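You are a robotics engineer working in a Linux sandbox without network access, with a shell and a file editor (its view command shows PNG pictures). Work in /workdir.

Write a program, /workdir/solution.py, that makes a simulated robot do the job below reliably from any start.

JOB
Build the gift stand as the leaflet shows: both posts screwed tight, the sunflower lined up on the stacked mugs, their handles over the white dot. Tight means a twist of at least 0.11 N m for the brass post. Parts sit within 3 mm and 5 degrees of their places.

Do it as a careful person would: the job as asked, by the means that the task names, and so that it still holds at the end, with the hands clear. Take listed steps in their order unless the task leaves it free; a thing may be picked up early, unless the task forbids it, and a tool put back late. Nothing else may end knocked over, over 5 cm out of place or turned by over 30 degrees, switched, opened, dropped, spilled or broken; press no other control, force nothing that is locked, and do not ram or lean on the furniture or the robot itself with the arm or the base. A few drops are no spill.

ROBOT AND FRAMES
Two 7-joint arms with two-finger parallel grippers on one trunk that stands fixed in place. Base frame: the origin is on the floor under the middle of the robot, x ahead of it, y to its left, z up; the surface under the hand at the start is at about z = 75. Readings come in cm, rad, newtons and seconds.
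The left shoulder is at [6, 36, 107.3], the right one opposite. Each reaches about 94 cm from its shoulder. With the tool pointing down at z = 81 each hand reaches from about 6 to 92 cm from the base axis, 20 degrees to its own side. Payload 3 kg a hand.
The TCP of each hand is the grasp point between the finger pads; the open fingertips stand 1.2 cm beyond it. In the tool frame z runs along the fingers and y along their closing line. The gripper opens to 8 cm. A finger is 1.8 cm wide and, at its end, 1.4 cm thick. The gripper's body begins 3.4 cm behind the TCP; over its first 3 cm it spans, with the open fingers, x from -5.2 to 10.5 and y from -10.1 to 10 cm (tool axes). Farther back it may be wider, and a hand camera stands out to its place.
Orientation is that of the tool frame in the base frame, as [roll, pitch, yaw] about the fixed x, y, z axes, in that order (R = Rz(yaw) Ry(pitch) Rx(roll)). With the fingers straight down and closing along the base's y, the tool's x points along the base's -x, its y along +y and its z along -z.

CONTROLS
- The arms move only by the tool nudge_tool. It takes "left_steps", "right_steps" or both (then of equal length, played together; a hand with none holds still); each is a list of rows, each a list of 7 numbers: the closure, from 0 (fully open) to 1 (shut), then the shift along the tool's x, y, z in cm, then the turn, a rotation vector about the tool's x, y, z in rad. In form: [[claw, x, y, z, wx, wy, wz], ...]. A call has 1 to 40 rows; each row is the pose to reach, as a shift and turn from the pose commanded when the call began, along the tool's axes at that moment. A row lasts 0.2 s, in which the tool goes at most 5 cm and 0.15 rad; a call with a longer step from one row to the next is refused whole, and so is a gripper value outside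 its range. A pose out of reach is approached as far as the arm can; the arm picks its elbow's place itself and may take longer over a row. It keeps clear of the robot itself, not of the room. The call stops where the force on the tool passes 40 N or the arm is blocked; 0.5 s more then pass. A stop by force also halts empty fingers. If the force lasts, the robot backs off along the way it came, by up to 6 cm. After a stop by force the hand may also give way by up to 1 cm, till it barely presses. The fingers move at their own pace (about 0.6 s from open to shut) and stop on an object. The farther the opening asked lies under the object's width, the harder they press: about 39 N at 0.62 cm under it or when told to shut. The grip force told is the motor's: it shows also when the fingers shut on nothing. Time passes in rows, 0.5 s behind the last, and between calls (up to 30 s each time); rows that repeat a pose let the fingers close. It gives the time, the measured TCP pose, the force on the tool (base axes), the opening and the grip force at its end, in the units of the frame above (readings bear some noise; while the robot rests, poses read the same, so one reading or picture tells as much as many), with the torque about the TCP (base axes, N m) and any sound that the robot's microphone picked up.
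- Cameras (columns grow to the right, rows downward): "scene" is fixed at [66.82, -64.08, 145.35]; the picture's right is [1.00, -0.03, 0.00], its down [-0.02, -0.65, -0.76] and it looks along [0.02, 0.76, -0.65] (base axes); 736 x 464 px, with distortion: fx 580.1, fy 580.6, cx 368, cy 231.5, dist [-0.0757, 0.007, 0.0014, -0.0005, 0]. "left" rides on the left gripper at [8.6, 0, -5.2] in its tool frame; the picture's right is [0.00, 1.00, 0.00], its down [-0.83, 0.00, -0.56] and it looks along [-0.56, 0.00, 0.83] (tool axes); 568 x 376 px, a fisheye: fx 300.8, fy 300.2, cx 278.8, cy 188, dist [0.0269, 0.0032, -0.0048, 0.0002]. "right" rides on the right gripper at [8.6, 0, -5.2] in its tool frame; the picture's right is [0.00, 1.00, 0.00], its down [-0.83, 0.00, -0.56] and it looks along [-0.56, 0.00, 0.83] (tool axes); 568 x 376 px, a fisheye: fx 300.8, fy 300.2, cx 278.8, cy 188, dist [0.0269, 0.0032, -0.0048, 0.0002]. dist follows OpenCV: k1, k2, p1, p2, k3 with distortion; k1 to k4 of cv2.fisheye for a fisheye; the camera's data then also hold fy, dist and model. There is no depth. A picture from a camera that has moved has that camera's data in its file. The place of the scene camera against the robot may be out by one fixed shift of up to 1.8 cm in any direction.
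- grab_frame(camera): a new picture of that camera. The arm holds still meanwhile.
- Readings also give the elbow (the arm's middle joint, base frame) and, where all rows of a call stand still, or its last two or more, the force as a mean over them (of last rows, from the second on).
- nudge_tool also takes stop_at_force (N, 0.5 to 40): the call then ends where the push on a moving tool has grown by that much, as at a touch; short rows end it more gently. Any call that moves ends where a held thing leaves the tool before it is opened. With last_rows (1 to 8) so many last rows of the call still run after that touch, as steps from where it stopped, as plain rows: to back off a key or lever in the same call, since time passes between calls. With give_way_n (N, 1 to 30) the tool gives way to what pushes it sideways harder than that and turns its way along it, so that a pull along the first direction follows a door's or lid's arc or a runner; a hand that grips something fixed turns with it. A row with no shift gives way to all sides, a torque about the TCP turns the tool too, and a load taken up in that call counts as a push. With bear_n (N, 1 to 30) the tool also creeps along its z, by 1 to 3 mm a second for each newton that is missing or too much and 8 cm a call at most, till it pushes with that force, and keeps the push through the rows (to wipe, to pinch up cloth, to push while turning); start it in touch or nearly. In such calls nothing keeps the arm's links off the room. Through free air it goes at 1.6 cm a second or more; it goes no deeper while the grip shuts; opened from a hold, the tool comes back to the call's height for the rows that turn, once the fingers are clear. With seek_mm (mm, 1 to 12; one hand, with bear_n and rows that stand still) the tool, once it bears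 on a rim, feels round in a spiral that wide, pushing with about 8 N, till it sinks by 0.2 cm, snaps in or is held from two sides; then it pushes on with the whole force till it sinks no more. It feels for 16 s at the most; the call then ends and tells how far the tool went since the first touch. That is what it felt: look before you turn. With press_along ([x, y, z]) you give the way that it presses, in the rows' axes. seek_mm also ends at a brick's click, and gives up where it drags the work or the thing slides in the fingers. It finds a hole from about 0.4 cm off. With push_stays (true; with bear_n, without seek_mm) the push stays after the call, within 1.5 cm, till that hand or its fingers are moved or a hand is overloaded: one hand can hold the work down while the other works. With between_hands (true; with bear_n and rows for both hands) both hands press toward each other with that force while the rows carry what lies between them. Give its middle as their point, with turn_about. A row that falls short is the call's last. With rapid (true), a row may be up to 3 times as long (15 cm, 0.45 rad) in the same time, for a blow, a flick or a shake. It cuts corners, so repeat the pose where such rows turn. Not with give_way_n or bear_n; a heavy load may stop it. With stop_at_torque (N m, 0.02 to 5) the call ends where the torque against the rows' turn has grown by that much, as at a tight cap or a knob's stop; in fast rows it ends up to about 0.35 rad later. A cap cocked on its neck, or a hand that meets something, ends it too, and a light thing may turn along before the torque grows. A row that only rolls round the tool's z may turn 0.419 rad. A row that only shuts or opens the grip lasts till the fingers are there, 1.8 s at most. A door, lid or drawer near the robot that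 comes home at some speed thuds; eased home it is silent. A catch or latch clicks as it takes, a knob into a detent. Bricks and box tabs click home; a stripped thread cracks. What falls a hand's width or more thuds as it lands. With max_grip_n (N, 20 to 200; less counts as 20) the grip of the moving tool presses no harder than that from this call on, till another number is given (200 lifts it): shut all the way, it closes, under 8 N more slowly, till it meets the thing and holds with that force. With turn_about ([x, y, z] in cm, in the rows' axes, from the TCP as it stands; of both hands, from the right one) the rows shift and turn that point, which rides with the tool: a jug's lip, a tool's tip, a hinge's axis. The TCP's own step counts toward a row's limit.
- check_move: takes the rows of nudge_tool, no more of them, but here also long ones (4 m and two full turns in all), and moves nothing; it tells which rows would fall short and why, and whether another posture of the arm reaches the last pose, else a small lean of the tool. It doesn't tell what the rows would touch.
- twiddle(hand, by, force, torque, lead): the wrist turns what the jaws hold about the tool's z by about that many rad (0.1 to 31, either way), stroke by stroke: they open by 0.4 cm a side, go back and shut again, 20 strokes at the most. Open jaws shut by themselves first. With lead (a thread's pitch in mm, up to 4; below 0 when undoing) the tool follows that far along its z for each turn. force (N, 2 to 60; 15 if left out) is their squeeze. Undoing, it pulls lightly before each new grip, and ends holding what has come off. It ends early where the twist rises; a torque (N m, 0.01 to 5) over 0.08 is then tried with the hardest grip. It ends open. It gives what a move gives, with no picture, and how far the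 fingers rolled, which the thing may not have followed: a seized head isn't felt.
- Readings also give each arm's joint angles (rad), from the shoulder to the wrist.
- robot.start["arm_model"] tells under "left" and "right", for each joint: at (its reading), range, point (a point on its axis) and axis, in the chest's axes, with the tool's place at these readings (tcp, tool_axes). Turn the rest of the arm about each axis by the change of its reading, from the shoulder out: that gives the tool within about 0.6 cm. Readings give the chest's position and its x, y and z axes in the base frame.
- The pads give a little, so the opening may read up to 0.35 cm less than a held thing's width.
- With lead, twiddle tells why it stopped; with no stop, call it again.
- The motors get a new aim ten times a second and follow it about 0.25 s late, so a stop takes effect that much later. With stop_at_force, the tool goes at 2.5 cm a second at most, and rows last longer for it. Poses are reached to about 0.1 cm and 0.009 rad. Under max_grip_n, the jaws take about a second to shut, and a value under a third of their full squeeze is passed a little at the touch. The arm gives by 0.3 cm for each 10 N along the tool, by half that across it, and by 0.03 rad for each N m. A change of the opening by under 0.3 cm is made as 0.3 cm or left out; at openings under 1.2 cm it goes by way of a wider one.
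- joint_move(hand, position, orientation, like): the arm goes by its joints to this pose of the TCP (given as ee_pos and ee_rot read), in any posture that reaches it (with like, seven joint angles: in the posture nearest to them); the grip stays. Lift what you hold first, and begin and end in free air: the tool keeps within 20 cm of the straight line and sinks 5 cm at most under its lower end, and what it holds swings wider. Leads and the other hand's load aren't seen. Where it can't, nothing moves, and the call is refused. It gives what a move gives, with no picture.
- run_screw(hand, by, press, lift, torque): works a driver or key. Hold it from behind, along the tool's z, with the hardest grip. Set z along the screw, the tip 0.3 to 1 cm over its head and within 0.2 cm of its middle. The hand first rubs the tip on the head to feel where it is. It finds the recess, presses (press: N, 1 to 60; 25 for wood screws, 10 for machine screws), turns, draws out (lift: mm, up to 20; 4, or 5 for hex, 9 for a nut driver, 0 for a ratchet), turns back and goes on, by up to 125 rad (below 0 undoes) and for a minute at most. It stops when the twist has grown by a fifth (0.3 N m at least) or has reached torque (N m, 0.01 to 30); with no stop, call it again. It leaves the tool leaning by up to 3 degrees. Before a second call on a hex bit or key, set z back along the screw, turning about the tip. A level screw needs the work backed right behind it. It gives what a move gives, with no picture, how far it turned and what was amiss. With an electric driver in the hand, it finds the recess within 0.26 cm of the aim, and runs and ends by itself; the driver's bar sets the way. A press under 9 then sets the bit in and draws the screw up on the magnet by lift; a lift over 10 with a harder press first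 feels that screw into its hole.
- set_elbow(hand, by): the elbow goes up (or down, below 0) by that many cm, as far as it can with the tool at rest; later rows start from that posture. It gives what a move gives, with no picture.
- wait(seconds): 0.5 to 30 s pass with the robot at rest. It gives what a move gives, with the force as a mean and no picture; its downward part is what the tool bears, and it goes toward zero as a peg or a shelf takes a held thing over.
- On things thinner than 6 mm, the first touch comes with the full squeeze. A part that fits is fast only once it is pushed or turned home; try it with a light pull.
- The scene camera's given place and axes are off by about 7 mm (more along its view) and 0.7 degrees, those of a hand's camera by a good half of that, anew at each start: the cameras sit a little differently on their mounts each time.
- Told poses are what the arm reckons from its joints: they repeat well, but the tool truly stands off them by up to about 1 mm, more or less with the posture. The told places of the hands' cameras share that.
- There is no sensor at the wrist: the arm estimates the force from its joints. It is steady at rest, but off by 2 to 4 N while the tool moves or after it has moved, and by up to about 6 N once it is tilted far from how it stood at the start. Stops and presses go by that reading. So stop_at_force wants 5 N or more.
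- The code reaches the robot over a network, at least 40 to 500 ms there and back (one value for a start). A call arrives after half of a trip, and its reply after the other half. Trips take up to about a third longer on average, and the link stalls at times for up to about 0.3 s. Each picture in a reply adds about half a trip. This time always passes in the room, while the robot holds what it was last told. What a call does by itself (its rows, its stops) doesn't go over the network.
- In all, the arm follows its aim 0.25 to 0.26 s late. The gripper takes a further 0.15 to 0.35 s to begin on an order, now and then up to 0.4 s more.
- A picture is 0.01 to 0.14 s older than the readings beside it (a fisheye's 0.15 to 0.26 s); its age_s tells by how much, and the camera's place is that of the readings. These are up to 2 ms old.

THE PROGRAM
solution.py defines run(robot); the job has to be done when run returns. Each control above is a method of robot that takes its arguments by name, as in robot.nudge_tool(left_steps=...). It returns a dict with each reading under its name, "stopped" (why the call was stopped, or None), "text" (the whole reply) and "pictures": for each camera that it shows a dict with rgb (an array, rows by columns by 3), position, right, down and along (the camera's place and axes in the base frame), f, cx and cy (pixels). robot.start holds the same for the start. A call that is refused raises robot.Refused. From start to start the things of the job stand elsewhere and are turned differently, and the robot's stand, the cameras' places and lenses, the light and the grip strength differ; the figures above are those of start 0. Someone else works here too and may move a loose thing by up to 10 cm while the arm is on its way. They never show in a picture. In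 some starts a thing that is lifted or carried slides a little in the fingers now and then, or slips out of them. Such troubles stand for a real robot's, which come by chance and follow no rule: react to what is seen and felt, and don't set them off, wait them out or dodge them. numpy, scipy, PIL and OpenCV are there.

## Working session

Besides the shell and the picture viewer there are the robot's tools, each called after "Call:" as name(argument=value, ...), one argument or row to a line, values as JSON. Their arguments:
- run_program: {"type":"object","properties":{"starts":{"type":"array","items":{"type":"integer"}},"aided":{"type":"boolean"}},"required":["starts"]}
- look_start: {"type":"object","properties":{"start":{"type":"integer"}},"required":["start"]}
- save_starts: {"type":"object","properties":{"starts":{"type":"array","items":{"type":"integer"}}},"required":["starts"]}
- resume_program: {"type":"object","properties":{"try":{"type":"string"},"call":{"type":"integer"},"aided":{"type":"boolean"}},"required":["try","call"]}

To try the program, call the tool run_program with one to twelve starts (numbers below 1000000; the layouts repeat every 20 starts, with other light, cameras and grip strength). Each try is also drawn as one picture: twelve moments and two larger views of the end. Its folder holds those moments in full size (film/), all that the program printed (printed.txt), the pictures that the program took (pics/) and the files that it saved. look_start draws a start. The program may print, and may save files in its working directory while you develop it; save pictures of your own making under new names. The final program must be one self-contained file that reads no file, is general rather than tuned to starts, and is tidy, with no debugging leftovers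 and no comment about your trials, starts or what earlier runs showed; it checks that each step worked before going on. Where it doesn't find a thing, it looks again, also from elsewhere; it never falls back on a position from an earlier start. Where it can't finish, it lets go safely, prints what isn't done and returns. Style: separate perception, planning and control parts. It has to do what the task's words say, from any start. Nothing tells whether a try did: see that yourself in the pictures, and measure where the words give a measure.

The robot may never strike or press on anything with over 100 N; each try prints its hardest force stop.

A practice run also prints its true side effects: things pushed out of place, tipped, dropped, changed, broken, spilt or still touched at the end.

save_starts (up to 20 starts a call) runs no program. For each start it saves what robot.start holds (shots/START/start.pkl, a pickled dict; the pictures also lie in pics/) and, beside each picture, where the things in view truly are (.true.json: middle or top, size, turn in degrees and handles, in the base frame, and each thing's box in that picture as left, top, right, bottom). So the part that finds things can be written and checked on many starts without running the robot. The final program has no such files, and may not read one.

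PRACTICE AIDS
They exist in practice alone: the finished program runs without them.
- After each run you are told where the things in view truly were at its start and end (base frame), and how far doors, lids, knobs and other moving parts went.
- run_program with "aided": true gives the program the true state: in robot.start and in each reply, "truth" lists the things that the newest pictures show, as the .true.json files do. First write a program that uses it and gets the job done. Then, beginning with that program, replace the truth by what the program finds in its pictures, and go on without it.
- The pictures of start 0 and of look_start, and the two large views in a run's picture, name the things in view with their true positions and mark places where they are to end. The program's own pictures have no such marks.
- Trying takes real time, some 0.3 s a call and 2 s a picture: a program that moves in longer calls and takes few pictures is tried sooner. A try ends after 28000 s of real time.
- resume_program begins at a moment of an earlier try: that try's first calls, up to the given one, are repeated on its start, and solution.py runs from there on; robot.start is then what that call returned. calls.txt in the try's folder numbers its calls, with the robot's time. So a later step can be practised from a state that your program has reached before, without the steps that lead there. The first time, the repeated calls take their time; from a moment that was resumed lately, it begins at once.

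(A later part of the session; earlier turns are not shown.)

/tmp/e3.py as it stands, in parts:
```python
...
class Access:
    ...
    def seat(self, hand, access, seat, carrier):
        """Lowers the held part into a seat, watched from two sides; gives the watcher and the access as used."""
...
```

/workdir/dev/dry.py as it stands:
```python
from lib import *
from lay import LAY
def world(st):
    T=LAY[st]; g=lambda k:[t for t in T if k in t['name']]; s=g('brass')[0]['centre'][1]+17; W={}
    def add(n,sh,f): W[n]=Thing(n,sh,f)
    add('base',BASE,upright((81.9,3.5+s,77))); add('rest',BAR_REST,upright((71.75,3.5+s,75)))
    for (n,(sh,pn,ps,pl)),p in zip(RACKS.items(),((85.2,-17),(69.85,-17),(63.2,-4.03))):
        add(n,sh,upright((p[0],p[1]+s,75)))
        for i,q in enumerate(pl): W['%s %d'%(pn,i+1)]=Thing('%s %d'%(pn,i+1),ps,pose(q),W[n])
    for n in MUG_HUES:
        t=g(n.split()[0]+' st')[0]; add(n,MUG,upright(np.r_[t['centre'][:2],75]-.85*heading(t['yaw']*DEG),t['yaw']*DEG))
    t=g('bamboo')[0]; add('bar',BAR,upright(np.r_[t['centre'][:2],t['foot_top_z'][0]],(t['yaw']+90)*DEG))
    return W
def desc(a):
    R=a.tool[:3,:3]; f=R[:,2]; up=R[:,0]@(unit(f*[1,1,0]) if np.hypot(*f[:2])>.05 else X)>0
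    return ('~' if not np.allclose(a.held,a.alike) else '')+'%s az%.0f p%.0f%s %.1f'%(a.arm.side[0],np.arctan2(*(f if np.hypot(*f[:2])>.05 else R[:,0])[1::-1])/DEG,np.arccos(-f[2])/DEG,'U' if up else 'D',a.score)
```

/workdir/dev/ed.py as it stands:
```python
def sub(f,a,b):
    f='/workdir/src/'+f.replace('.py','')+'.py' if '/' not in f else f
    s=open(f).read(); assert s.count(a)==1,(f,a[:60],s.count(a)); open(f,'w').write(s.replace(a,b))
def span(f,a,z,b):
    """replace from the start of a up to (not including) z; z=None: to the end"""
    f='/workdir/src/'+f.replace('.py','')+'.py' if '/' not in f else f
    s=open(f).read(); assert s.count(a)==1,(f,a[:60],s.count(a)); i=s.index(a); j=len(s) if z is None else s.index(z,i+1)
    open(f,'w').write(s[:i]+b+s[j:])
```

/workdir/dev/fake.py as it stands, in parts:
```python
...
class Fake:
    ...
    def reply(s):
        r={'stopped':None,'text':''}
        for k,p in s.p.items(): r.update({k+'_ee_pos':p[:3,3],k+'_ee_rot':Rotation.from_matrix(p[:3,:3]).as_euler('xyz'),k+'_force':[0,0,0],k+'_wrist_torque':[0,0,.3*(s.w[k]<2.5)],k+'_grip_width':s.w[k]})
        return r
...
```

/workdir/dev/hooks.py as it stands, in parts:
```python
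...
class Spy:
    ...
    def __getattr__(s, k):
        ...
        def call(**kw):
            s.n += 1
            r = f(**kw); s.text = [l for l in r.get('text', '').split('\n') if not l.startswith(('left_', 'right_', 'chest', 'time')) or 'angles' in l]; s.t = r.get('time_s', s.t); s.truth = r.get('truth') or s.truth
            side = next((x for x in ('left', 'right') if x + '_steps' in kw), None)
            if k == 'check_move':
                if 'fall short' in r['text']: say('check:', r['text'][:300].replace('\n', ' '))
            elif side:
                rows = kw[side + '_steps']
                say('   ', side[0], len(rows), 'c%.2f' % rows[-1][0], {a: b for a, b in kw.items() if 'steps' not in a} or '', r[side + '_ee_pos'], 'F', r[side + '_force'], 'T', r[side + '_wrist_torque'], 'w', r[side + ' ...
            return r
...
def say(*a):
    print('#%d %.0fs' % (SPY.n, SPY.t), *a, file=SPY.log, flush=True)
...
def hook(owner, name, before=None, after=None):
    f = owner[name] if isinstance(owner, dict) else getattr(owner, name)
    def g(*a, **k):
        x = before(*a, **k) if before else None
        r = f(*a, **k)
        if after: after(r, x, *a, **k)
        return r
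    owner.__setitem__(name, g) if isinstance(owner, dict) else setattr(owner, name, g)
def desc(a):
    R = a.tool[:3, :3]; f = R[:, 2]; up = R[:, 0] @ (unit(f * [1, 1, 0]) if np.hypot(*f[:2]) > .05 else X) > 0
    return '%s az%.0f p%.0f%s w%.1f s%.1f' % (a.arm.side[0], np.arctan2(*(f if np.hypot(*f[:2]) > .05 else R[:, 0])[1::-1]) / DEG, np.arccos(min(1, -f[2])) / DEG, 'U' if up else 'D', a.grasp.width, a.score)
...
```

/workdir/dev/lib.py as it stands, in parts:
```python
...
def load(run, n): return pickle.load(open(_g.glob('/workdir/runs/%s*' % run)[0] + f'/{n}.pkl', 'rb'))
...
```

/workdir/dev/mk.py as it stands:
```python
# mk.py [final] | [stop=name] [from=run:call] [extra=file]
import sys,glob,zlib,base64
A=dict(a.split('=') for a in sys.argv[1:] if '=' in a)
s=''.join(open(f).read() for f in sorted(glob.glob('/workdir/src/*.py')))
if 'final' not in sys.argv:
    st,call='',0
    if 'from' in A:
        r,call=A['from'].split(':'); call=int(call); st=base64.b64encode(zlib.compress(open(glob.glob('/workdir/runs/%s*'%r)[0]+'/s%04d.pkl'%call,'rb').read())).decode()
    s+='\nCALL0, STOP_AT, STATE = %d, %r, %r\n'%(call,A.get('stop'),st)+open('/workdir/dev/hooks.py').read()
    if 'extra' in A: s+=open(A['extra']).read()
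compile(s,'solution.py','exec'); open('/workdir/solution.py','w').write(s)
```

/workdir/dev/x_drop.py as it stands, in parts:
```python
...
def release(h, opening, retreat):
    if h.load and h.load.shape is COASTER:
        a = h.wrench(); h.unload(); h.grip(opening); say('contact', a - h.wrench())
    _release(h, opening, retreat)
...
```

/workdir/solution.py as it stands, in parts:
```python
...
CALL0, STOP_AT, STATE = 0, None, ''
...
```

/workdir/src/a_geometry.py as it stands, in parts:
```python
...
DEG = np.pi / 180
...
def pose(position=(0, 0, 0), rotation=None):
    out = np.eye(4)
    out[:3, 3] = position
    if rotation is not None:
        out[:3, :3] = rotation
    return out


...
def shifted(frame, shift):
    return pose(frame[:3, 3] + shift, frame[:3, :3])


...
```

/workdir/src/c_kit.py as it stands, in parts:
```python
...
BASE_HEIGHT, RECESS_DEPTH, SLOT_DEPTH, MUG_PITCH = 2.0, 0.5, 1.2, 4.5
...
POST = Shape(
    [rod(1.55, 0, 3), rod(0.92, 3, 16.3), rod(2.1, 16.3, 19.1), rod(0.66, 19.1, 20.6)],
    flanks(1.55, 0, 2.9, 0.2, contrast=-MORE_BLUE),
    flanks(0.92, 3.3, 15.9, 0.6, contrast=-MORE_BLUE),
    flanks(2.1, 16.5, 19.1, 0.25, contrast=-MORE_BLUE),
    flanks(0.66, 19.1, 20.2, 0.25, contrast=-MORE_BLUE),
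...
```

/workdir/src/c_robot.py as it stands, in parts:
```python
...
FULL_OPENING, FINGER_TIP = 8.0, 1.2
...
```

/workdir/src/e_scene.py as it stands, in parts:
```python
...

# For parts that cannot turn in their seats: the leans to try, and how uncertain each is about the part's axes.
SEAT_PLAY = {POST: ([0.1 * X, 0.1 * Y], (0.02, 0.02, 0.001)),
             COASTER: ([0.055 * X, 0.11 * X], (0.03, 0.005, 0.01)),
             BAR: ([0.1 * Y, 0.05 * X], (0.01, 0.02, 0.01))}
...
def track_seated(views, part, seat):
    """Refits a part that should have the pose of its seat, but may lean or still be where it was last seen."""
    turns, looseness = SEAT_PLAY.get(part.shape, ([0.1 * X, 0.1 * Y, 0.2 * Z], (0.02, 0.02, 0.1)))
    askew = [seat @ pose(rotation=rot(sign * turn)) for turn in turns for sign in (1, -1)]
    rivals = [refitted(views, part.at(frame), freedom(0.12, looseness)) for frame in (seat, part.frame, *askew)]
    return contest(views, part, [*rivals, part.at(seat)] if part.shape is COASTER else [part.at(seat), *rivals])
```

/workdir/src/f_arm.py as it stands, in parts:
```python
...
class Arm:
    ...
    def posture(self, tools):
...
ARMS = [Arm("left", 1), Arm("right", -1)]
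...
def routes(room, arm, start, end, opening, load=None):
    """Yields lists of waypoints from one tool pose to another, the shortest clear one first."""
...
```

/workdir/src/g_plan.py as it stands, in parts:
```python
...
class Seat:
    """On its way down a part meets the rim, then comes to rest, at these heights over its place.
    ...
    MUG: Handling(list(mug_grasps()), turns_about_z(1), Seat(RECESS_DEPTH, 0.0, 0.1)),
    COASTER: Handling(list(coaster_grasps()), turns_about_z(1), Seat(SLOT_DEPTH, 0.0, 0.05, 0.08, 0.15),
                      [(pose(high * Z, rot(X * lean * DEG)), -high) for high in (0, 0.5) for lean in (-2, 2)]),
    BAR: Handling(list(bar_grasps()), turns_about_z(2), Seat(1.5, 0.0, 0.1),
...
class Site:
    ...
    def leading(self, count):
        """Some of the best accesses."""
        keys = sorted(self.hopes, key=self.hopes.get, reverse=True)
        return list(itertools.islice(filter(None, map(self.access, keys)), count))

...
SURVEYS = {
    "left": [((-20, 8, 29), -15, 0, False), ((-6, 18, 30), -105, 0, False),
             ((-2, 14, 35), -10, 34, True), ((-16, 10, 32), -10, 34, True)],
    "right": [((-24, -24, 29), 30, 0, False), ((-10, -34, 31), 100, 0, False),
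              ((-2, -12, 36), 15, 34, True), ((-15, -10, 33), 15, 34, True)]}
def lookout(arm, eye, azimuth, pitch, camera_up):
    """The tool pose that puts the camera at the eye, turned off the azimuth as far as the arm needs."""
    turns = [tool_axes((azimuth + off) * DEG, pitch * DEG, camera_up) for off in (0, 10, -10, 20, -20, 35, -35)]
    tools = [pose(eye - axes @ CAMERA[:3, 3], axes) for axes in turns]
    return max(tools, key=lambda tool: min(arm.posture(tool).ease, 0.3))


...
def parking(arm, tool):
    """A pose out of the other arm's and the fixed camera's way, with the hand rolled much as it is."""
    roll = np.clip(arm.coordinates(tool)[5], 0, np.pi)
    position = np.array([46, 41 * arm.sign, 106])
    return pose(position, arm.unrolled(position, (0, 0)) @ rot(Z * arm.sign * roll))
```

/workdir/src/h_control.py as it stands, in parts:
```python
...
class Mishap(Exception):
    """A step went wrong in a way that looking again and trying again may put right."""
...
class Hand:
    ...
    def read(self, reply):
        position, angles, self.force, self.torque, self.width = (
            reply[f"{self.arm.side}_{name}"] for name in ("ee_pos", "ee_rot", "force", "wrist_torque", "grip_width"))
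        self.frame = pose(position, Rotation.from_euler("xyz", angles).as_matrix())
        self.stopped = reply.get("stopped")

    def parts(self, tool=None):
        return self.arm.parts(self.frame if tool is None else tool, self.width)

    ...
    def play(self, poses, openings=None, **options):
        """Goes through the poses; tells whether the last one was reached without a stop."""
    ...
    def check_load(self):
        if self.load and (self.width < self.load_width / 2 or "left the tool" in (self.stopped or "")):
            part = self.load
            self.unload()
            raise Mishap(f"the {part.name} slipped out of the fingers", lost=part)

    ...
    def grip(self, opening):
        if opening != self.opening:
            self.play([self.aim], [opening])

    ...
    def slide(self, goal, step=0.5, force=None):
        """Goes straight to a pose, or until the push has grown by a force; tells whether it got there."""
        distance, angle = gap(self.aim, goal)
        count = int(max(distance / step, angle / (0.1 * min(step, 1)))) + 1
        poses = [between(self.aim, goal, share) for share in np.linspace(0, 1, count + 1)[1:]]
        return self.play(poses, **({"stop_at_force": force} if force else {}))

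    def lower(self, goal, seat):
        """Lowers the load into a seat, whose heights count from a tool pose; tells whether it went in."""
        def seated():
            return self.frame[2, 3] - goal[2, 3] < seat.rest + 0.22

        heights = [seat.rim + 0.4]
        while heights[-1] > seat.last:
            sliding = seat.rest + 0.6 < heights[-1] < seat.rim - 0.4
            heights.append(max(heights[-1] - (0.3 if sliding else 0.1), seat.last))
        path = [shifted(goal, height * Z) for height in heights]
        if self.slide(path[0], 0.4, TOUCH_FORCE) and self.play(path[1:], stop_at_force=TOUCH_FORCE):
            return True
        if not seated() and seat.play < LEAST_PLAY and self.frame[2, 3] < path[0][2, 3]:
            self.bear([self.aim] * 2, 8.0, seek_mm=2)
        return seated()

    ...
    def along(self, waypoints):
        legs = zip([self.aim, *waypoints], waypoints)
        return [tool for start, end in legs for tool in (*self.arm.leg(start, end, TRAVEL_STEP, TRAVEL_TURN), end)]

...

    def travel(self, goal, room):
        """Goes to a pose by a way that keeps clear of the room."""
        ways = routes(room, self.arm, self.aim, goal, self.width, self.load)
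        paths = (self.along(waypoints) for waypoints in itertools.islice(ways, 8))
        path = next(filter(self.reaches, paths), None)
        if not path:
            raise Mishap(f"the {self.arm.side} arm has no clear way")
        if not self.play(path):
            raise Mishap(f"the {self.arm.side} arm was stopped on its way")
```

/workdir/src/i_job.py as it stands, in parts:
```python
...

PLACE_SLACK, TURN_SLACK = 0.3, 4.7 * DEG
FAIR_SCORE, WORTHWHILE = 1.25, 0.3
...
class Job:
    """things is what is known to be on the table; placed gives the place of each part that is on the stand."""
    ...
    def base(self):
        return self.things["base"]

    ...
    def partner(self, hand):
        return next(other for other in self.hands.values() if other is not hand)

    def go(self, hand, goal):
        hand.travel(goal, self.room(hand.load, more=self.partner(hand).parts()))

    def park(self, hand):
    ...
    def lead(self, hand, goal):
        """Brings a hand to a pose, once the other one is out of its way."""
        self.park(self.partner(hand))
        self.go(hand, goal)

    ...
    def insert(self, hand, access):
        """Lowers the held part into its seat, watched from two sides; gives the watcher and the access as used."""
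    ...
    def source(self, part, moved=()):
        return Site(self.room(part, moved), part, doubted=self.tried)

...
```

```bash
cd /workdir; ls runs/031_start65 | head; sed -n 1,5p runs/031_start65/calls.txt | cut -c1-300; grep -n '' runs/031_start65/log.txt | sed -n 20,100p | cut -c1-330
```

```text
calls.txt
film
film.png
log.txt
printed.txt
s0039.pkl
s0068.pkl
s0194.pkl
solution.py
v0005.pkl
1 0.3 s check_move
2 2.5 s nudge_tool
3 3.0 s check_move
4 5.8 s nudge_tool
5 5.8 s grab_frame
20:#39 58s spoon 4 [ 74.62 -16.94  75.32   1.11   1.67   1.5 ]
21:#39 58s coaster rack [63.16 -3.98 74.93  0.    0.   -0.12]
22:#39 58s coaster 1 [63.21 -8.91 75.35  0.28 -0.56  0.17]
23:#39 58s coaster 2 [63.19 -5.62 75.34  0.38 -0.38 -0.15]
24:#39 58s coaster 3 [63.2  -2.33 75.34  0.2  -0.47 -0.17]
25:#39 58s coaster 4 [63.16  0.96 75.34  0.04  0.06 -0.22]
26:#39 58s blue mug [ 91.62  24.05  74.91   0.     0.   164.38]
27:#39 58s green mug [  75.46   22.37   74.92   -0.     -0.   -155.92]
28:#39 58s orange mug [ 62.83  20.01  74.92   0.     0.   -66.79]
29:#39 58s teal mug [59.08  8.21 74.92  0.    0.   14.54]
30:#39 58s bar [71.48  3.5  76.13  0.    0.   -0.03]
31:#39 58s rest [71.48  3.5  76.13  0.    0.   -0.03]
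32:#39 58s leaflet [102.    -0.44  74.92   0.55  25.    -2.47]
33:#39 58s mounts [-0.97 -0.37  0.06 -0.43 -0.26 -0.45] [-0.24  0.11 -0.82  0.18 -0.04 -0.05] [ 0.04  0.24 -0.35  0.31  0.14  0.21]
34:#39 58s STEP coaster 1 cpu 111
35:#39 58s approach coaster 1 r az90 p1D w7.0 s1.8
36:#41 92s     r 17 c0.00  [63.57, -7.76, 94.95] F [2.2, -3.7, 0.0] T [0.37, 0.1, 0.19] w 7.99 
37:#42 96s     r 17 c0.00  [63.23, -8.56, 88.98] F [0.0, -2.1, -1.1] T [0.36, -0.03, 0.03] w 7.99 
38:#43 98s     r 8 c0.00  [63.01, -8.92, 86.49] F [1.3, -0.6, 1.0] T [0.1, 0.1, 0.01] w 7.99 
39:#45 100s carrier coaster rack 0.80 [63.15 -4.09 74.85  0.    0.   -0.16] moved [-0.02 -0.11 -0.08 -0.05] [] TRUE [63.2, -5.7, 78.9] yaw 90.0 tilt 90 z [75.4, 82.4]
40:#45 100s contest [32, 32, 27, 1, 7, 5, 27]
41:#45 100s seated coaster 1 0.72 off [-0.02 -0.04 -0.04 -0.19  0.09 -0.02] TRUE [63.2, -8.9, 78.9] yaw -90.0 tilt 90 z [75.4, 82.4]
42:#46 102s     r 1 c0.00  [63.11, -9.08, 86.4] F [1.5, 0.2, 0.6] T [0.0, 0.09, -0.02] w 7.99 
43:#47 104s     r 10 c0.00 {'stop_at_force': 8.0} [63.1, -9.09, 81.39] F [0.1, -1.5, 0.7] T [0.13, -0.07, -0.02] w 7.99 
44:#48 106s     r 1 c1.00  [63.11, -9.08, 81.39] F [0.5, -1.7, 0.2] T [0.15, -0.03, -0.02] w 6.97 
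45:#49 109s     r 10 c1.00 {'stop_at_force': 15.0} [63.11, -9.07, 85.91] F [-0.1, -1.1, -0.2] T [0.1, -0.09, -0.07] w 6.97 
46:#49 109s put coaster 1 r az90 p1U w7.0 s2.0 [80.26 -7.1  75.72  1.48  0.05 -0.04] w 6.97
47:#51 112s     r 12 c1.00  [80.28, -7.21, 86.01] F [-0.5, -1.5, 1.4] T [0.22, -0.03, 0.02] w 6.97 
48:#53 121s     l 19 c0.00  [68.13, 4.93, 96.88] F [-0.2, 0.1, 0.1] T [0.11, 0.06, -0.26] w 7.99 
49:#53 121s watch [-19.  19.  15.]
50:#57 124s carrier base 0.96 [81.85  3.48 76.9   0.    0.   -0.09] moved [-0.02 -0.02 -0.01 -0.05] [array([ 0.05, -0.15, -0.02])] TRUE [81.9, 3.5, 76.6] yaw -90.0 tilt 0 z [75.0, 78.2]
51:#57 124s contest [110, 110, 109, 110, 109]
52:#57 124s held coaster 1 0.86 [80.19 -7.11 80.    1.05  0.76 -0.57] moved [-0.04 -0.02  0.09 -0.36  0.55 -0.47] TRUE [80.3, -7.1, 83.6] yaw 107.0 tilt 91 z [80.1, 87.1]
53:#58 128s     r 7 c1.00 {'stop_at_force': 6.0} [80.26, -7.28, 83.33] F [0.9, -0.1, -0.3] T [-0.02, 0.01, -0.01] w 6.97 
54:#59 132s     r 14 c1.00 {'stop_at_force': 6.0} [80.21, -7.28, 81.86] F [-0.1, -0.8, 0.8] T [0.06, -0.08, -0.08] w 6.97 
55:#59 132s lower True dz 0.08 F [-0.1, -0.8, 0.8]
56:#60 133s     r 1 c1.00  [80.19, -7.41, 81.86] F [0.2, 2.0, 0.5] T [0.15, -0.06, -0.13] w 6.97 
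57:#62 135s     r 1 c0.03  [80.19, -7.53, 81.85] F [0.6, -0.4, -2.0] T [0.04, 0.03, -0.04] w 7.75 
58:#63 136s contact [-0.5   2.5  -0.11]
59:#64 139s     r 10 c0.03 {'stop_at_force': 10.0} [80.23, -7.65, 86.85] F [1.0, -1.2, 0.3] T [0.02, 0.02, -0.06] w 7.75 
60:#68 142s carrier base 0.79 [81.86  3.49 76.88  0.    0.   -0.07] moved [ 0.01  0.01 -0.03  0.02] [array([ 0.07, -0.17,  0.  ])] TRUE [81.9, 3.5, 76.6] yaw -90.0 tilt 0 z [75.0, 78.2]
61:#68 142s contest [72, 71, 71, 8, 70, -51, -56]
62:#68 142s seated coaster 1 0.74 off [-0.02 -0.2   0.    2.7   0.03 -0.01] TRUE [80.3, -7.3, 79.3] yaw 90.0 tilt 93 z [75.8, 82.8]
63:#68 142s STEP coaster 1 cpu 152
64:#68 142s approach coaster 2 l az0 p45U w0.5 s2.0
65:#69 148s     l 1 c0.82  [68.14, 4.98, 96.88] F [0.4, 0.6, -0.2] T [0.1, -0.07, -0.07] w 1.43 
66:#71 153s     r 20 c0.03  [46.01, -41.03, 106.01] F [1.1, -1.6, 0.9] T [0.18, 0.07, 0.03] w 7.75 
67:#73 158s     l 17 c0.82  [59.16, -3.31, 88.26] F [1.7, -0.2, -1.5] T [-0.06, -0.02, -0.11] w 1.43 
68:#74 160s     l 6 c0.82  [56.52, -5.75, 85.71] F [1.4, -0.3, -0.9] T [0.0, -0.06, 0.01] w 1.43 
69:#76 161s carrier coaster rack 0.87 [63.18 -3.96 74.86  0.    0.    0.25] moved [0.03 0.13 0.   0.42] [] TRUE [63.2, -2.4, 78.9] yaw 90.0 tilt 90 z [75.4, 82.4]
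70:#76 161s contest [22, 22, 3, 3, 3, -12, 22]
71:#76 161s seated coaster 2 0.82 off [-0.   -0.    0.02  0.03 -0.   -0.  ] TRUE [63.2, -5.7, 78.9] yaw 90.0 tilt 90 z [75.4, 82.4]
72:#77 163s     l 1 c0.82  [56.56, -5.68, 85.73] F [1.0, -0.6, -0.9] T [0.01, -0.14, 0.0] w 1.43 
73:#78 166s     l 11 c0.82 {'stop_at_force': 8.0} [60.13, -5.64, 82.25] F [-0.6, -1.5, -0.7] T [0.14, -0.2, 0.01] w 1.43 
74:#79 167s     l 1 c1.00  [60.1, -5.62, 82.23] F [0.1, -0.5, -0.2] T [0.1, -0.14, 0.04] w 0.44 
75:#80 169s     l 10 c1.00 {'stop_at_force': 15.0} [60.14, -5.64, 86.69] F [0.4, -0.5, -1.1] T [-0.02, 0.03, -0.07] w 0.44 
76:#80 169s put coaster 2 l az-2 p45U w0.5 s2.0 [80.25 -4.11 75.68 -1.5   0.   -0.07] w 0.44
77:#82 173s     l 13 c1.00  [77.18, -3.94, 86.82] F [1.8, 0.5, -1.7] T [-0.07, 0.03, -0.09] w 0.44 
78:#84 178s     r 16 c0.03  [75.19, -23.02, 93.67] F [0.6, -4.4, 0.4] T [0.27, -0.06, 0.31] w 7.75 
79:#85 179s     r 1 c0.00  [75.18, -23.03, 93.65] F [1.1, -4.2, 0.7] T [0.24, -0.01, 0.33] w 7.75 
80:#85 179s watch [ -8. -29.  10.]
81:#89 182s carrier base 0.82 [81.84  3.52 76.93  0.    0.   -0.02] moved [-0.02  0.04  0.05  0.05] [array([ 0.01, -0.01, -0.02])] TRUE [81.9, 3.5, 76.6] yaw -90.0 tilt 0 z [75.0, 78.2]
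82:#89 182s contest [39, 39, 38, 38, 39]
83:#89 182s held coaster 2 0.76 [80.23 -4.12 79.93 -1.38 -0.17 -0.  ] moved [-0.02 -0.01  0.05 -0.02 -0.13  0.15] TRUE [80.2, -4.0, 83.5] yaw -99.0 tilt 88 z [80.0, 87.0]
84:#90 187s     l 7 c1.00 {'stop_at_force': 6.0} [77.1, -3.76, 84.28] F [1.0, 0.4, -0.9] T [-0.08, 0.05, -0.11] w 0.44 
85:#91 188s     l 14 c1.00 {'stop_at_force': 6.0} [77.06, -3.68, 83.84] F [1.9, -1.7, -0.7] T [0.2, 0.05, 0.11] w 0.44 
86:#91 188s SHORT [1.14 0.01] ['left_joint angles: [2.859, -1.726, -1.648, 1.426, -2.477, 1.192, -1.787]', 'left hand out of reach, approached as far as the arm can: row 5 (row 5: joint 1, 2 at its end (1 is at the shoulder); short by 0.3 cm and 0.0 rad)', 'right_joint angles: [0.079, 0.55, 0.017, 1.714, 0.782, 0.815, -1.751]', 
87:#92 206s     l 2 c1.00 {'bear_n': 8.0, 'press_along': [-0.7096490720426564, -0.023663431544442677, 0.7041578207735376], 'seek_mm': 2} [77.07, -3.71, 83.5] F [0.4, -1.0, 6.1] T [0.08, 0.05, 0.13] w 0.44 
88:#92 206s lower False dz 0.86 F [0.4, -1.0, 6.1]
89:#93 208s     l 9 c1.00 {'stop_at_force': 12.0} [77.29, -3.82, 86.41] F [1.7, -0.1, -2.0] T [-0.01, -0.13, -0.08] w 0.44 
90:#97 211s carrier base 0.79 [81.85  3.48 76.97  0.    0.    0.01] moved [ 0.   -0.05  0.05  0.03] [array([ 0.03,  0.03, -0.04])] TRUE [81.9, 3.5, 76.6] yaw -90.0 tilt 0 z [75.0, 78.2]
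91:#97 211s contest [41, 40, 45, 20, 22]
92:#97 211s held coaster 2 0.77 [80.29 -3.96 79.71 -0.99 -0.08 -1.11] moved [-0.02  0.06  0.25  0.41 -0.37 -0.14] TRUE [80.3, -3.9, 83.3] yaw -141.0 tilt 88 z [79.7, 86.9]
93:#98 218s     l 7 c1.00 {'stop_at_force': 6.0} [77.23, -3.72, 84.17] F [2.5, -1.5, -1.6] T [0.11, 0.02, 0.02] w 0.44 
94:#99 220s     l 14 c1.00 {'stop_at_force': 6.0} [77.16, -3.68, 83.5] F [3.6, -2.0, -0.3] T [-0.05, 0.08, 0.22] w 0.44 stopped in row 10 (left hand): force
95:#100 238s     l 2 c1.00 {'bear_n': 8.0, 'press_along': [-0.699877705886206, -0.032885540072634334, 0.7135052473931707], 'seek_mm': 2} [77.11, -3.62, 83.22] F [3.3, -1.2, 7.3] T [-0.05, -0.03, 0.09] w 0.44 
96:#100 238s lower False dz 0.75 F [3.3, -1.2, 7.3]
97:#101 240s     l 9 c1.00 {'stop_at_force': 12.0} [77.07, -3.79, 86.22] F [2.1, -0.3, -3.2] T [-0.05, -0.02, 0.02] w 0.44 
98:#105 243s carrier base 0.81 [81.86  3.47 76.98  0.    0.   -0.03] moved [ 0.02 -0.01  0.01 -0.04] [array([ 0.02,  0.04, -0.03])] TRUE [81.9, 3.5, 76.6] yaw -90.0 tilt 0 z [75.0, 78.2]
99:#105 243s contest [30, 36, 35, 35, 20]
100:#105 243s held coaster 2 0.66 [80.09 -3.86 79.72 -1.21 -0.08  0.9 ] moved [ 0.06  0.04  0.2   0.36 -0.37  0.1 ] TRUE [80.1, -3.8, 83.3] yaw -142.0 tilt 88 z [79.7, 87.0]
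```

```bash
cd /workdir; cp -r src /tmp/src_bak_3; cat > /tmp/e1.py <<'E'
import sys; sys.path.insert(0,'/workdir/dev')
from ed import *
sub('g_plan',"Seat(SLOT_DEPTH, 0.0, 0.05, 0.08, 0.15),","Seat(SLOT_DEPTH, 0.0, 0.05, 0.08, 0.13),")
sub('g_plan',"for lean in (-2, 2)]","for lean in (-1.7, 1.7)]")
sub('i_job',"0.3, 4.7 * DEG","0.3, 4.3 * DEG")
sub('e_scene','''    turns, looseness = SEAT_PLAY.get(part.shape, ([0.1 * X, 0.1 * Y, 0.2 * Z], (0.02, 0.02, 0.1)))
''','''    turns, looseness = SEAT_PLAY.get(part.shape, TURNING_PLAY if len(views) > 1 else SEAT_PLAY[POST])
''')
sub('e_scene','''# For parts that cannot turn in their seats: the leans to try, and how uncertain each is about the part's axes.
''','''# The play of a part in its seat: the turns to try, and how uncertain each is about the part's axes.
# How far a part has turned in a round seat takes two views to tell.
TURNING_PLAY = ([0.1 * X, 0.1 * Y, 0.2 * Z], (0.02, 0.02, 0.1))
''')
sub('h_control','''        position, angles, self.force, self.torque, self.width = (
            reply[f"{self.arm.side}_{name}"] for name in ("ee_pos", "ee_rot", "force", "wrist_torque", "grip_width"))
''','''        position, angles, self.force, self.torque, self.width, self.joints, self.elbow = (
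            reply[f"{self.arm.side}_{name}"]
            for name in ("ee_pos", "ee_rot", "force", "wrist_torque", "grip_width", "joint angles", "elbow"))
''')
sub('h_control','''        if not seated() and seat.play''','''        if not self.stopped:
            raise Mishap(f"the {self.arm.side} arm does not reach down to the seat")
        if not seated() and seat.play''')
span('h_control','    def travel(self',None,'''    def travel(self, goal, room):
        """Goes to a pose by a way that keeps clear of the room; tells whether there was one."""
        ways = routes(room, self.arm, self.aim, goal, self.width, self.load)
        paths = (self.along(waypoints) for waypoints in itertools.islice(ways, 8))
        path = next(filter(self.reaches, paths), None)
        if path and not self.play(path):
            raise Mishap(f"the {self.arm.side} arm was stopped on its way")
        return path is not None

    def twisted(self):
        """Whether the shoulder stands the wrong way round, or the elbow is far from where plans expect it."""
        return abs(self.joints[0]) > 2 or np.linalg.norm(self.elbow - self.arm.posture(self.frame).elbow) > 20

    def untwist(self):
        """Changes to a posture with the elbow up; the hand must be in free air."""
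        like = [0.0, 0.0, 0.0, 2.2, 0.0, 1.0, -float(self.arm.posture(self.aim).roll)]
        angles = Rotation.from_matrix(self.aim[:3, :3]).as_euler("xyz").tolist()
        with contextlib.suppress(self.robot.Refused):
            self.read(self.robot.joint_move(
                hand=self.arm.side, position=self.aim[:3, 3].tolist(), orientation=angles, like=like))
            self.aim = self.frame
            self.check_load()
''')
sub('i_job','''        hand.travel(goal, self.room(hand.load, more=self.partner(hand).parts()))
''','''        """Brings a hand to a pose; if its posture is in the way or turns out twisted, by way of its parking."""
        room = self.room(hand.load, more=self.partner(hand).parts())
        if not hand.travel(goal, room) or hand.twisted():
            if hand.travel(parking(hand.arm, hand.aim), room):
                hand.untwist()
            if not hand.travel(goal, room):
                raise Mishap(f"the {hand.arm.side} arm has no clear way")
''')
sub('/workdir/dev/hooks.py',"'w', r[side + '_grip_width'],","'w', r[side + '_grip_width'], 'J', np.round(r[side + '_joint angles'], 1), 'E%.0f' % np.linalg.norm(r[side + '_elbow'] - ARMS[side == 'right'].posture(pose(r[side + '_ee_pos'], Rotation.from_euler('xyz', r[side + '_ee_rot']).as_matrix())).elbow),")
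sub('/workdir/dev/hooks.py',"TW = []","hook(Hand, 'untwist', lambda h: h.joints, lambda r, j, h: (say('UNTWIST', j, h.joints, SPY.text), print('untwist')))\nTW = []")
sub('/workdir/dev/fake.py',"k+'_grip_width':s.w[k]})","k+'_grip_width':s.w[k],k+'_joint angles':[0.]*7,k+'_elbow':ARMS[k=='right'].posture(p).elbow})")
E
./py /tmp/e1.py; cat dev/x_drop.py; ./py - <<'E'
import pickle
d=pickle.load(open('/workdir/runs/031_start65/v0087.pkl','rb')) if __import__('os').path.exists('/workdir/runs/031_start65/v0087.pkl') else None
print(d and d['state']['hands'])
E
ls runs/031_start65 | head -30
```

```text
import os, re
START = int(re.findall(r'\d+', os.getcwd())[-1]); RNG = np.random.default_rng(START)
LEAN, SWAY = [(2, .15), (1.5, .25)][START // 20 % 2]
HANDLING[COASTER].seat.sway = SWAY
HANDLING[COASTER].leeway = [(pose(high * Z, rot(X * lean * DEG)), -high) for high in (0, 0.5) for lean in (-LEAN, LEAN)]
_release = Hand.release
def release(h, opening, retreat):
    if h.load and h.load.shape is COASTER:
        a = h.wrench(); h.unload(); h.grip(opening); say('contact', a - h.wrench())
    _release(h, opening, retreat)
Hand.release = release
def drop(job, part, place, early):
    picks = job.source(part).leading(12)
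    if not picks: return say('no way', part.name)
    pick = max(picks, key=lambda a: a.score)
    hand = job.approach(part, pick); hand.grip(0.0); hand.take(part, pick.grasp)
    path = None
    if not early:
        hand.slide(shifted(hand.aim, pick.site.lift * Z), force=15.0); job.park(job.partner(hand))
        goal = shifted(hand.aim, place.position + (HANDLING[part.shape].seat.rim + HOVER) * Z - part.position)
        goal = between(hand.aim, goal, RNG.uniform(.3, .9))
        goal[2, 3] = np.clip(goal[2, 3], hand.aim[2, 3], hand.aim[2, 3] + 6) + 2; goal[0, 3] = min(goal[0, 3], 78); goal[1, 3] = .5 * goal[1, 3] + .5 * hand.aim[1, 3]
        way = next(routes(job.room(part, more=job.partner(hand).parts()), hand.arm, hand.aim, goal, hand.width, part), None)
        path = way and hand.along(way)
        path = path and path[:max(4, int(RNG.uniform(.75, 1.05) * len(path)))]
    if not path or len(path) < 3:
        path = [shifted(hand.aim, z * Z) for z in np.arange(.5, RNG.uniform(.7, 1) * pick.site.lift + 1.6, .5)]
    hand.play(path[:-3]); hand.unload(); hand.play(path[-3:], [min(8, hand.width + .8)] * 3)
    part.frame = hand.frame @ inverse(pick.grasp.tool)
    say('DROP', part.name, 'early' if early else 'late', tw(part.frame))
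    job.things.pop(part.name); hand.slide(shifted(hand.aim, 6 * Z), force=10.0)
def build(job):
    step = STEPS[5]
    for n in range(3):
        try: job.work_on(step)
        except Mishap as m:
            if any(h.load for h in job.hands.values()): raise
            name = next((x for x in step.names if x in str(m)), None)
            if name and job.things[name].carrier is job.base:
                job.placed[name] = min(step.places, key=lambda q: gap(job.base.frame @ q, job.things[name].frame)[0])
            elif m.lost: job.things.pop(m.lost.name); step.names.remove(m.lost.name)
    T = job.things; B = job.base
    bar = STEPS[6].places[0]
    todo = [([T[n] for n in step.names if n not in job.placed], [p.local for p in job.places(step)]),
            ([T[n] for n in STEPS[7].names], [bar @ q for q in STEPS[7].places]), ([T[n] for n in STEPS[7].names], [bar @ q for q in STEPS[7].places]),
            ([T['bar']], [bar]), ([T[n] for n in MUG_HUES], [s.places[0] for s in STEPS[1:5]]), ([T['post 1'], T['post 2']], STEPS[0].places)]
    for parts, places in todo:
        parts = [p for p in parts if p.name in T]
        if not parts: continue
        part = parts[RNG.integers(len(parts))]
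        try: drop(job, part, Thing(part.name, part.shape, places[RNG.integers(len(places))], B), RNG.random() < .25)
        except Exception as m:
            say('drop failed', repr(m))
            for h in job.hands.values():
                if h.load: h.unload(); h.grip(8.0)
    say('VIEWS')
    for hand in job.hands.values():
        hand.grip(FULL_OPENING)
        for eye, *turn in SURVEYS[hand.arm.side]:
            try: job.lead(hand, lookout(hand.arm, job.base.position + 4 * Z + eye, *turn)); job.look(hand)
            except Mishap: pass
    for hand in job.hands.values(): job.park(hand)
    job.look()
Job.build = build
{'left': {'mount': array([[ 9.99999314e-01,  8.76197443e-04, -7.77255349e-04,
        -2.38055014e-01],
       [-8.78606181e-04,  9.99994796e-01, -3.10412059e-03,
         1.12343262e-01],
       [ 7.74531482e-04,  3.10480136e-03,  9.99994880e-01,
        -8.16139591e-01],
       [ 0.00000000e+00,  0.00000000e+00,  0.00000000e+00,
         1.00000000e+00]]), 'aim': array([[ 7.07606844e-01, -1.65538272e-03,  7.06604426e-01,
         7.71784210e+01],
       [ 1.68132677e-02, -9.99674685e-01, -1.91790866e-02,
        -3.93081584e+00],
       [ 7.06406306e-01,  2.54515823e-02, -7.07348817e-01,
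         8.68400854e+01],
       [ 0.00000000e+00,  0.00000000e+00,  0.00000000e+00,
         1.00000000e+00]]), 'tool': array([[ 7.07232296e-01, -2.74782394e-03,  7.06975904e-01,
         7.71700000e+01],
       [ 1.48540618e-02, -9.99713949e-01, -1.87450663e-02,
        -3.94000000e+00],
       [ 7.06825181e-01,  2.37585800e-02, -7.06989175e-01,
         8.68400000e+01],
       [ 0.00000000e+00,  0.00000000e+00,  0.00000000e+00,
         1.00000000e+00]]), 'width': 0.44, 'opening': 0.0, 'load': ('coaster 2', array([[ 7.07745188e-01,  1.22464630e-16,  7.06467798e-01,
        -2.74812319e+00],
       [ 8.65956056e-17, -1.00000000e+00,  8.65956056e-17,
        -3.37722862e-16],
       [ 7.06467798e-01, -1.10616328e-19, -7.07745188e-01,
         7.10013909e+00],
       [ 0.00000000e+00,  0.00000000e+00,  0.00000000e+00,
         1.00000000e+00]]))}, 'right': {'mount': array([[ 0.99999042, -0.00359853,  0.00249097,  0.04035696],
       [ 0.00361191,  0.99997895, -0.00539067,  0.23735418],
       [-0.00247152,  0.00539961,  0.99998237, -0.34791001],
       [ 0.        ,  0.        ,  0.        ,  1.        ]]), 'aim': array([[ -0.21457071,  -0.96592583,   0.14472977,  75.17622091],
       [ -0.8007888 ,   0.25881905,   0.54013887, -22.986696  ],
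       [ -0.5591929 ,   0.        ,  -0.82903757,  93.65647164],
       [  0.        ,   0.        ,   0.        ,   1.        ]]), 'tool': array([[-2.14297316e-01, -9.65555882e-01,  1.47575399e-01,
         7.51800000e+01],
       [-8.01678453e-01,  2.60178689e-01,  5.38162344e-01,
        -2.30300000e+01],
       [-5.58021790e-01, -2.98127201e-03, -8.29820941e-01,
         9.36500000e+01],
       [ 0.00000000e+00,  0.00000000e+00,  0.00000000e+00,
         1.00000000e+00]]), 'width': 7.75, 'opening': 8.0, 'load': None}}
calls.txt
film
film.png
log.txt
printed.txt
s0039.pkl
s0068.pkl
s0194.pkl
solution.py
v0005.pkl
v0009.pkl
v0013.pkl
v0017.pkl
v0021.pkl
v0027.pkl
v0031.pkl
v0035.pkl
v0039.pkl
v0045.pkl
v0055.pkl
v0057.pkl
v0066.pkl
v0068.pkl
v0076.pkl
v0087.pkl
v0089.pkl
v0095.pkl
v0097.pkl
v0103.pkl
v0105.pkl
```

```bash
cd /workdir; ./py - <<'E'
import pickle
d=pickle.load(open('/workdir/runs/031_start65/v0087.pkl','rb'))
pickle.dump(d['state'],open('/workdir/runs/031_start65/s0087.pkl','wb'))
E
cat > dev/x_twist.py <<'E'
def build(job):
    S = pickle.loads(zlib.decompress(base64.b64decode(STATE)))
    hand = job.hands[ARMS[0]]; part = job.things['coaster 2']
    hand.load, hand.load_width, part.carrier, part.local = part, hand.width, hand, S['hands']['left']['load'][1]
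    say('twisted', hand.twisted(), hand.joints, hand.elbow, hand.arm.posture(hand.frame).elbow)
    job.go(hand, hand.aim)
    say('twisted', hand.twisted(), hand.joints)
    hand.slide(shifted(hand.aim, -4.3 * Z), force=6.0); hand.release(1.3, 5 * Z)
    for hand in job.hands.values():
        hand.grip(FULL_OPENING)
        for eye, *turn in SURVEYS[hand.arm.side]:
            job.lead(hand, lookout(hand.arm, job.base.position + 4 * Z + eye, *turn))
    for name in ['spoon 1', 'spoon 4', 'post 1', 'bar', 'coaster 4', 'green mug', 'teal mug', 'blue mug']:
        for a in job.source(job.things[name]).leading(40)[::20]:
            say(name, desc(a)); job.lead(job.hands[a.arm], shifted(a.tool, a.retreat))
Job.build = build
E
./py dev/mk.py from=031_start65:87 extra=dev/x_twist.py
```

```text
(no output)
```

Call:
resume_program(
  try="031_start65",
  call=87,
)

```text
start 65: the program ran to its end; ended at 373 s after 83 calls; force stops 0; side effects: none; picture: runs/032_start65/film.png
truly, at the start (base frame, cm): green stacking mug middle [74.7, 22.0, 77.5], turned -155.0 degrees; teal stacking mug middle [59.9, 8.4, 77.5], turned 14.0 degrees; blue stacking mug middle [90.9, 24.3, 77.5], turned 165.0 degrees; orange stacking mug middle [63.2, 19.2, 77.5], turned -67.0 degrees; bamboo bar middle [71.5, 3.5, 76.8], turned -90.0 degrees; sunflower coaster middle [63.2, 0.9, 78.9], turned 90.0 degrees; mocha spoon middle [64.9, -17.0, 80.6], turned -90.0 degrees; sunflower coaster middle [63.2, -2.4, 78.9], turned 90.0 degrees; mocha spoon middle [68.2, -17.0, 80.6], turned -90.0 degrees; sunflower coaster middle [63.2, -5.7, 78.9], turned 90.0 degrees; mocha spoon middle [71.5, -17.0, 80.6], turned -90.0 degrees; sunflower coaster middle [63.2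, -8.9, 78.9], turned -90.0 degrees; mocha spoon middle [74.8, -17.0, 80.6], turned -90.0 degrees; brass post middle [81.8, -17.0, 85.7], turned -90.0 degrees; brass post middle [88.6, -17.0, 85.7], turned -90.0 degrees; cream tape roll middle [64.2, -30.7, 75.9], turned -90.0 degrees
truly, at the end (base frame, cm): green stacking mug middle [81.2, 24.6, 77.5], turned -148.0 degrees; teal stacking mug middle [59.9, 8.4, 77.5], turned 14.0 degrees; blue stacking mug middle [90.9, 24.3, 77.5], turned 165.0 degrees; orange stacking mug middle [63.2, 19.2, 77.5], turned -67.0 degrees; bamboo bar middle [71.5, 3.5, 76.8], turned -90.0 degrees; sunflower coaster middle [63.2, 0.9, 78.9], turned 90.0 degrees; mocha spoon middle [64.9, -17.0, 80.6], turned -90.0 degrees; sunflower coaster middle [63.2, -2.4, 78.9], turned 90.0 degrees; mocha spoon middle [68.2, -17.0, 80.6], turned -90.0 degrees; sunflower coaster middle [80.3, -4.0, 79.3], turned -90.0 degrees; mocha spoon middle [71.5, -17.0, 80.6], turned -90.0 degrees; sunflower coaster middle [80.3, -7.3, 79.3], turned 90.0 degrees; mocha spoon middle [74.8, -17.0, 80.6], turned -90.0 degrees; brass post middle [81.8, -17.0, 85.7], turned -90.0 degrees; brass post middle [88.6, -17.0, 85.7], turned -90.0 degrees; tape spool middle [61.7, -41.0, 77.1], turned -90.0 degrees
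untwist
Not done: post 1, post 2, green mug, teal mug, blue mug, orange mug, coaster 2, coaster 3, coaster 4, bar, spoon 1, spoon 2, spoon 3, spoon 4.
calls 170 time 372.9 cpu 25
```

```bash
cd /workdir; cut -c1-260 runs/032_start65/log.txt | sed -e 's/F \[.*T \[[^]]*\]//'; grep UNTWIST runs/032_start65/log.txt
```

```text
#87 0s twisted True [2.857, -1.723, -1.59, 1.443, -2.466, 1.239, -1.827] [38.3, 36.8, 102.39] [ 32.55  21.75 119.89]
#89 182s     l 2 c1.00  [77.16, -3.94, 86.83]  w 0.44 J [ 2.9 -1.7 -1.6  1.4 -2.5  1.2 -1.8] E24 
#91 188s     l 22 c1.00  [45.96, 40.87, 106.03]  w 0.44 J [ 1.4 -1.4 -1.1  2.4 -1.1  1.8 -1.7] E41 
#92 191s UNTWIST [1.412, -1.44, -1.084, 2.424, -1.108, 1.78, -1.721] [-0.044, -0.429, -0.077, 2.543, -0.038, 1.028, -2.59] ['left_joint angles: [-0.044, -0.429, -0.077, 2.543, -0.038, 1.028, -2.59]', 'right_joint angles: [0.079, 0.55, 0.017, 1.714, 0.782, 0.81
#94 196s     l 22 c1.00  [77.22, -3.9, 86.93]  w 0.44 J [ 0.5  0.9 -0.   1.4 -1.2  0.3 -1.6] E1 
#94 196s twisted False [0.518, 0.906, -0.03, 1.381, -1.178, 0.335, -1.581]
#95 199s     l 9 c1.00 {'stop_at_force': 6.0} [77.24, -4.0, 82.68]  w 0.44 J [ 0.5  1.  -0.1  1.3 -1.2  0.3 -1.5] E1 
#96 200s     l 1 c0.84  [77.25, -3.89, 82.69]  w 1.36 J [ 0.5  1.  -0.1  1.3 -1.2  0.3 -1.5] E1 
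#97 203s     l 11 c0.84 {'stop_at_force': 10.0} [77.23, -3.95, 87.68]  w 1.36 J [ 0.5  0.9 -0.   1.4 -1.2  0.3 -1.6] E1 
#98 204s     l 1 c0.00  [77.23, -3.95, 87.67]  w 7.96 J [ 0.5  0.9 -0.   1.4 -1.2  0.3 -1.6] E1 
#100 208s     r 14 c0.00  [46.0, -41.02, 106.04]  w 7.75 J [-0.  -0.4 -0.1  2.5 -0.1  1.  -1.1] E2 
#102 212s     l 17 c0.00  [72.5, 5.08, 99.2]  w 7.96 J [ 0.3  0.5  0.2  1.6 -0.3  0.8 -0.6] E2 
#103 215s     l 9 c0.00  [70.23, 9.27, 104.8]  w 7.96 J [ 0.3  0.5  0.1  1.5 -0.   1.2  0.2] E1 
#105 219s     l 15 c0.00  [73.68, 13.09, 105.77]  w 7.96 J [ 0.1  0.6  0.3  1.3 -0.2  1.3 -1.4] E3 
#107 223s     l 15 c0.00  [75.73, 18.24, 106.8]  w 7.96 J [-0.2  0.3  0.4  1.9 -0.4  0.4 -2.8] E4 
#109 225s     l 7 c0.00  [61.67, 13.49, 103.84]  w 7.96 J [-0.   0.   0.4  2.3 -0.7  0.3 -2.2] E0 
#111 229s     l 12 c0.00  [45.99, 40.94, 106.03]  w 7.96 J [-0.1 -0.4 -0.   2.5 -0.   1.  -2.7] E0 
#113 232s     r 12 c0.00  [65.42, -16.12, 104.69]  w 7.75 J [ 0.2  0.3  0.1  1.8 -0.   1.1 -0.2] E1 
#115 235s     r 12 c0.00  [70.43, -21.97, 106.67]  w 7.75 J [ 0.   0.4  0.2  1.6 -0.1  1.2 -1.5] E2 
#117 240s     r 16 c0.00  [75.69, -9.6, 107.73]  w 7.75 J [-0.   0.4  0.4  1.8 -0.5  0.4 -2.7] E4 
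#119 242s     r 6 c0.00  [62.72, -7.62, 104.77]  w 7.75 J [ 0.   0.1  0.4  2.2 -0.5  0.3 -2.5] E1 
#119 242s spoon 1 l az2 p24D w0.4 s2.5
#121 246s     r 14 c0.00  [45.99, -41.02, 106.1]  w 7.75 J [-0.2 -0.4  0.1  2.5  0.   1.  -3. ] E1 
#123 251s     l 21 c0.00  [58.92, -4.24, 93.23]  w 7.96 J [ 0.3  0.5  0.4  1.9 -0.6  0.6  0.5] E4 
#124 253s     l 7 c0.00  [62.62, -17.21, 89.58]  w 7.96 J [ 0.6  0.8  0.2  1.4 -0.7  0.7  1.2] E3 
#124 253s spoon 4 r az6 p13D w0.4 s2.3
#126 259s     l 22 c0.00  [45.97, 41.05, 106.05]  w 7.96 J [-0.1 -0.4 -0.   2.5 -0.   1.   0. ] E0 
#128 264s     r 18 c0.00  [65.73, -23.84, 94.39]  w 7.75 J [-0.1  0.3  0.3  2.1 -0.2  0.6 -0.5] E3 
#129 266s     r 8 c0.00  [73.39, -17.24, 89.75]  w 7.75 J [ 0.2  0.6  0.1  1.8 -0.2  0.6  0.4] E2 
#129 266s post 1 r az89 p25U w2.1 s2.3
#131 271s     r 20 c0.00  [81.68, -19.18, 98.33]  w 7.75 J [0.1 0.8 0.1 1.1 0.4 1.2 1.6] E1 
#131 271s bar l az90 p0U w2.4 s1.4
#133 278s     r 16 c0.00  [46.01, -40.98, 106.09]  w 7.75 J [-0.1 -0.4  0.   2.5  0.   1.  -0. ] E0 
#135 283s     l 19 c0.00  [71.49, 3.45, 82.58]  w 7.96 J [ 0.3  0.9  0.2  1.4 -0.2  0.9 -1. ] E3 
#135 283s bar r az-90 p0D w2.4 s1.4
#137 288s     l 19 c0.00  [46.04, 41.02, 106.09]  w 7.96 J [-0.2 -0.4  0.   2.5  0.   1.  -1.1] E1 
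#139 294s     r 23 c0.00  [71.45, 5.0, 82.52]  w 7.75 J [ 0.4  1.1  0.3  1.1 -0.3  1.  -0.9] E3 
#139 294s coaster 4 l az-90 p10D w7.0 s2.5
#141 300s     r 23 c0.00  [46.03, -40.99, 106.07]  w 7.75 J [-0.2 -0.4  0.1  2.5  0.   1.  -1. ] E1 
#143 305s     l 17 c0.00  [63.23, 1.87, 86.43]  w 7.96 J [ 0.3  0.6  0.3  1.8 -0.   0.7 -1.1] E4 
#143 305s coaster 4 l az0 p35U w0.5 s1.7
#145 309s     l 16 c0.00  [57.43, 0.92, 86.05]  w 7.96 J [ 0.8  0.5 -0.2  2.1 -1.3  0.2 -1.3] E2 
#145 309s green mug l az-126 p30U w5.5 s2.4
#147 315s     l 17 c0.00  [66.36, 11.7, 86.7]  w 7.96 J [ 0.1  0.5  0.3  2.  -0.   0.4 -0.9] E5 
#148 319s     l 17 c0.00  [75.44, 22.56, 87.32]  w 7.96 J [0.1 0.8 0.1 1.3 0.4 1.2 0.5] E1 
#149 321s     l 7 c0.00  [77.06, 24.52, 83.43]  w 7.96 J [0.  1.  0.  1.  0.4 1.4 0.8] E0 
#149 321s green mug l az-96 p52U w5.5 s2.1
#151 324s     l 7 c0.00  [75.94, 26.46, 82.22]  w 7.96 J [-0.2  1.   0.1  1.4  0.8  1.2  0.9] E2 
#151 324s teal mug l az-135 p30U w5.5 s1.9
#153 328s     l 12 c0.00  [61.02, 10.02, 83.46]  w 7.96 J [0.2 0.6 0.1 1.8 0.5 1.  0.8] E2 
#153 328s teal mug r az-5 p52U w5.5 s2.3
#155 333s     l 15 c0.00  [46.0, 40.95, 106.05]  w 7.96 J [-0.  -0.4 -0.1  2.5 -0.   1.   0. ] E1 
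#157 338s     r 19 c0.00  [53.38, -0.03, 86.26]  w 7.75 J [ 0.1  0.5  0.6  2.2 -1.7  0.7 -0.6] E7 
#158 339s     r 5 c0.00  [54.89, 8.63, 82.04]  w 7.75 J [ 0.4  0.7  0.6  1.9 -1.9  1.  -0.8] E9 
#158 339s blue mug l az4 p30U w5.5 s2.3
#160 346s     r 20 c0.00  [46.03, -41.05, 106.08]  w 7.75 J [-0.1 -0.4  0.   2.5  0.   1.  -2.3] E0 
#162 350s     l 18 c0.00  [71.87, 30.74, 92.57]  w 7.96 J [ 0.1  0.4 -0.   2.  -0.1  0.4 -1.7] E0 
#163 354s     l 13 c0.00  [89.0, 23.85, 83.52]  w 7.96 J [ 0.   1.1  0.1  1.2 -0.5  0.4 -2.6] E2 
#163 354s blue mug l az-56 p42U w5.5 s1.8
#165 359s     l 19 c0.00  [89.26, 25.0, 87.26]  w 7.96 J [ 0.1  1.   0.1  1.2  0.2  0.4 -1.3] E1 
#166 363s     l 16 c0.00  [89.49, 25.97, 87.03]  w 7.96 J [ 0.1  1.  -0.   1.2  0.7  0.6  0.1] E0 
#167 367s     l 18 c0.00  [89.65, 26.95, 82.79]  w 7.96 J [ 0.1  1.1 -0.1  1.   1.   0.8  1.5] E1 
#169 372s     l 18 c0.00  [50.4, 39.6, 103.76]  w 7.96 J [ 0.2 -0.3 -0.3  2.5 -0.   0.9  0.2] E2 
#170 373s     l 3 c0.00  [45.97, 41.08, 105.99]  w 7.96 J [ 0.1 -0.4 -0.2  2.5 -0.1  1.   0.1] E4 
#92 191s UNTWIST [1.412, -1.44, -1.084, 2.424, -1.108, 1.78, -1.721] [-0.044, -0.429, -0.077, 2.543, -0.038, 1.028, -2.59] ['left_joint angles: [-0.044, -0.429, -0.077, 2.543, -0.038, 1.028, -2.59]', 'right_joint angles: [0.079, 0.55, 0.017, 1.714, 0.782, 0.815, -1.749]']
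```

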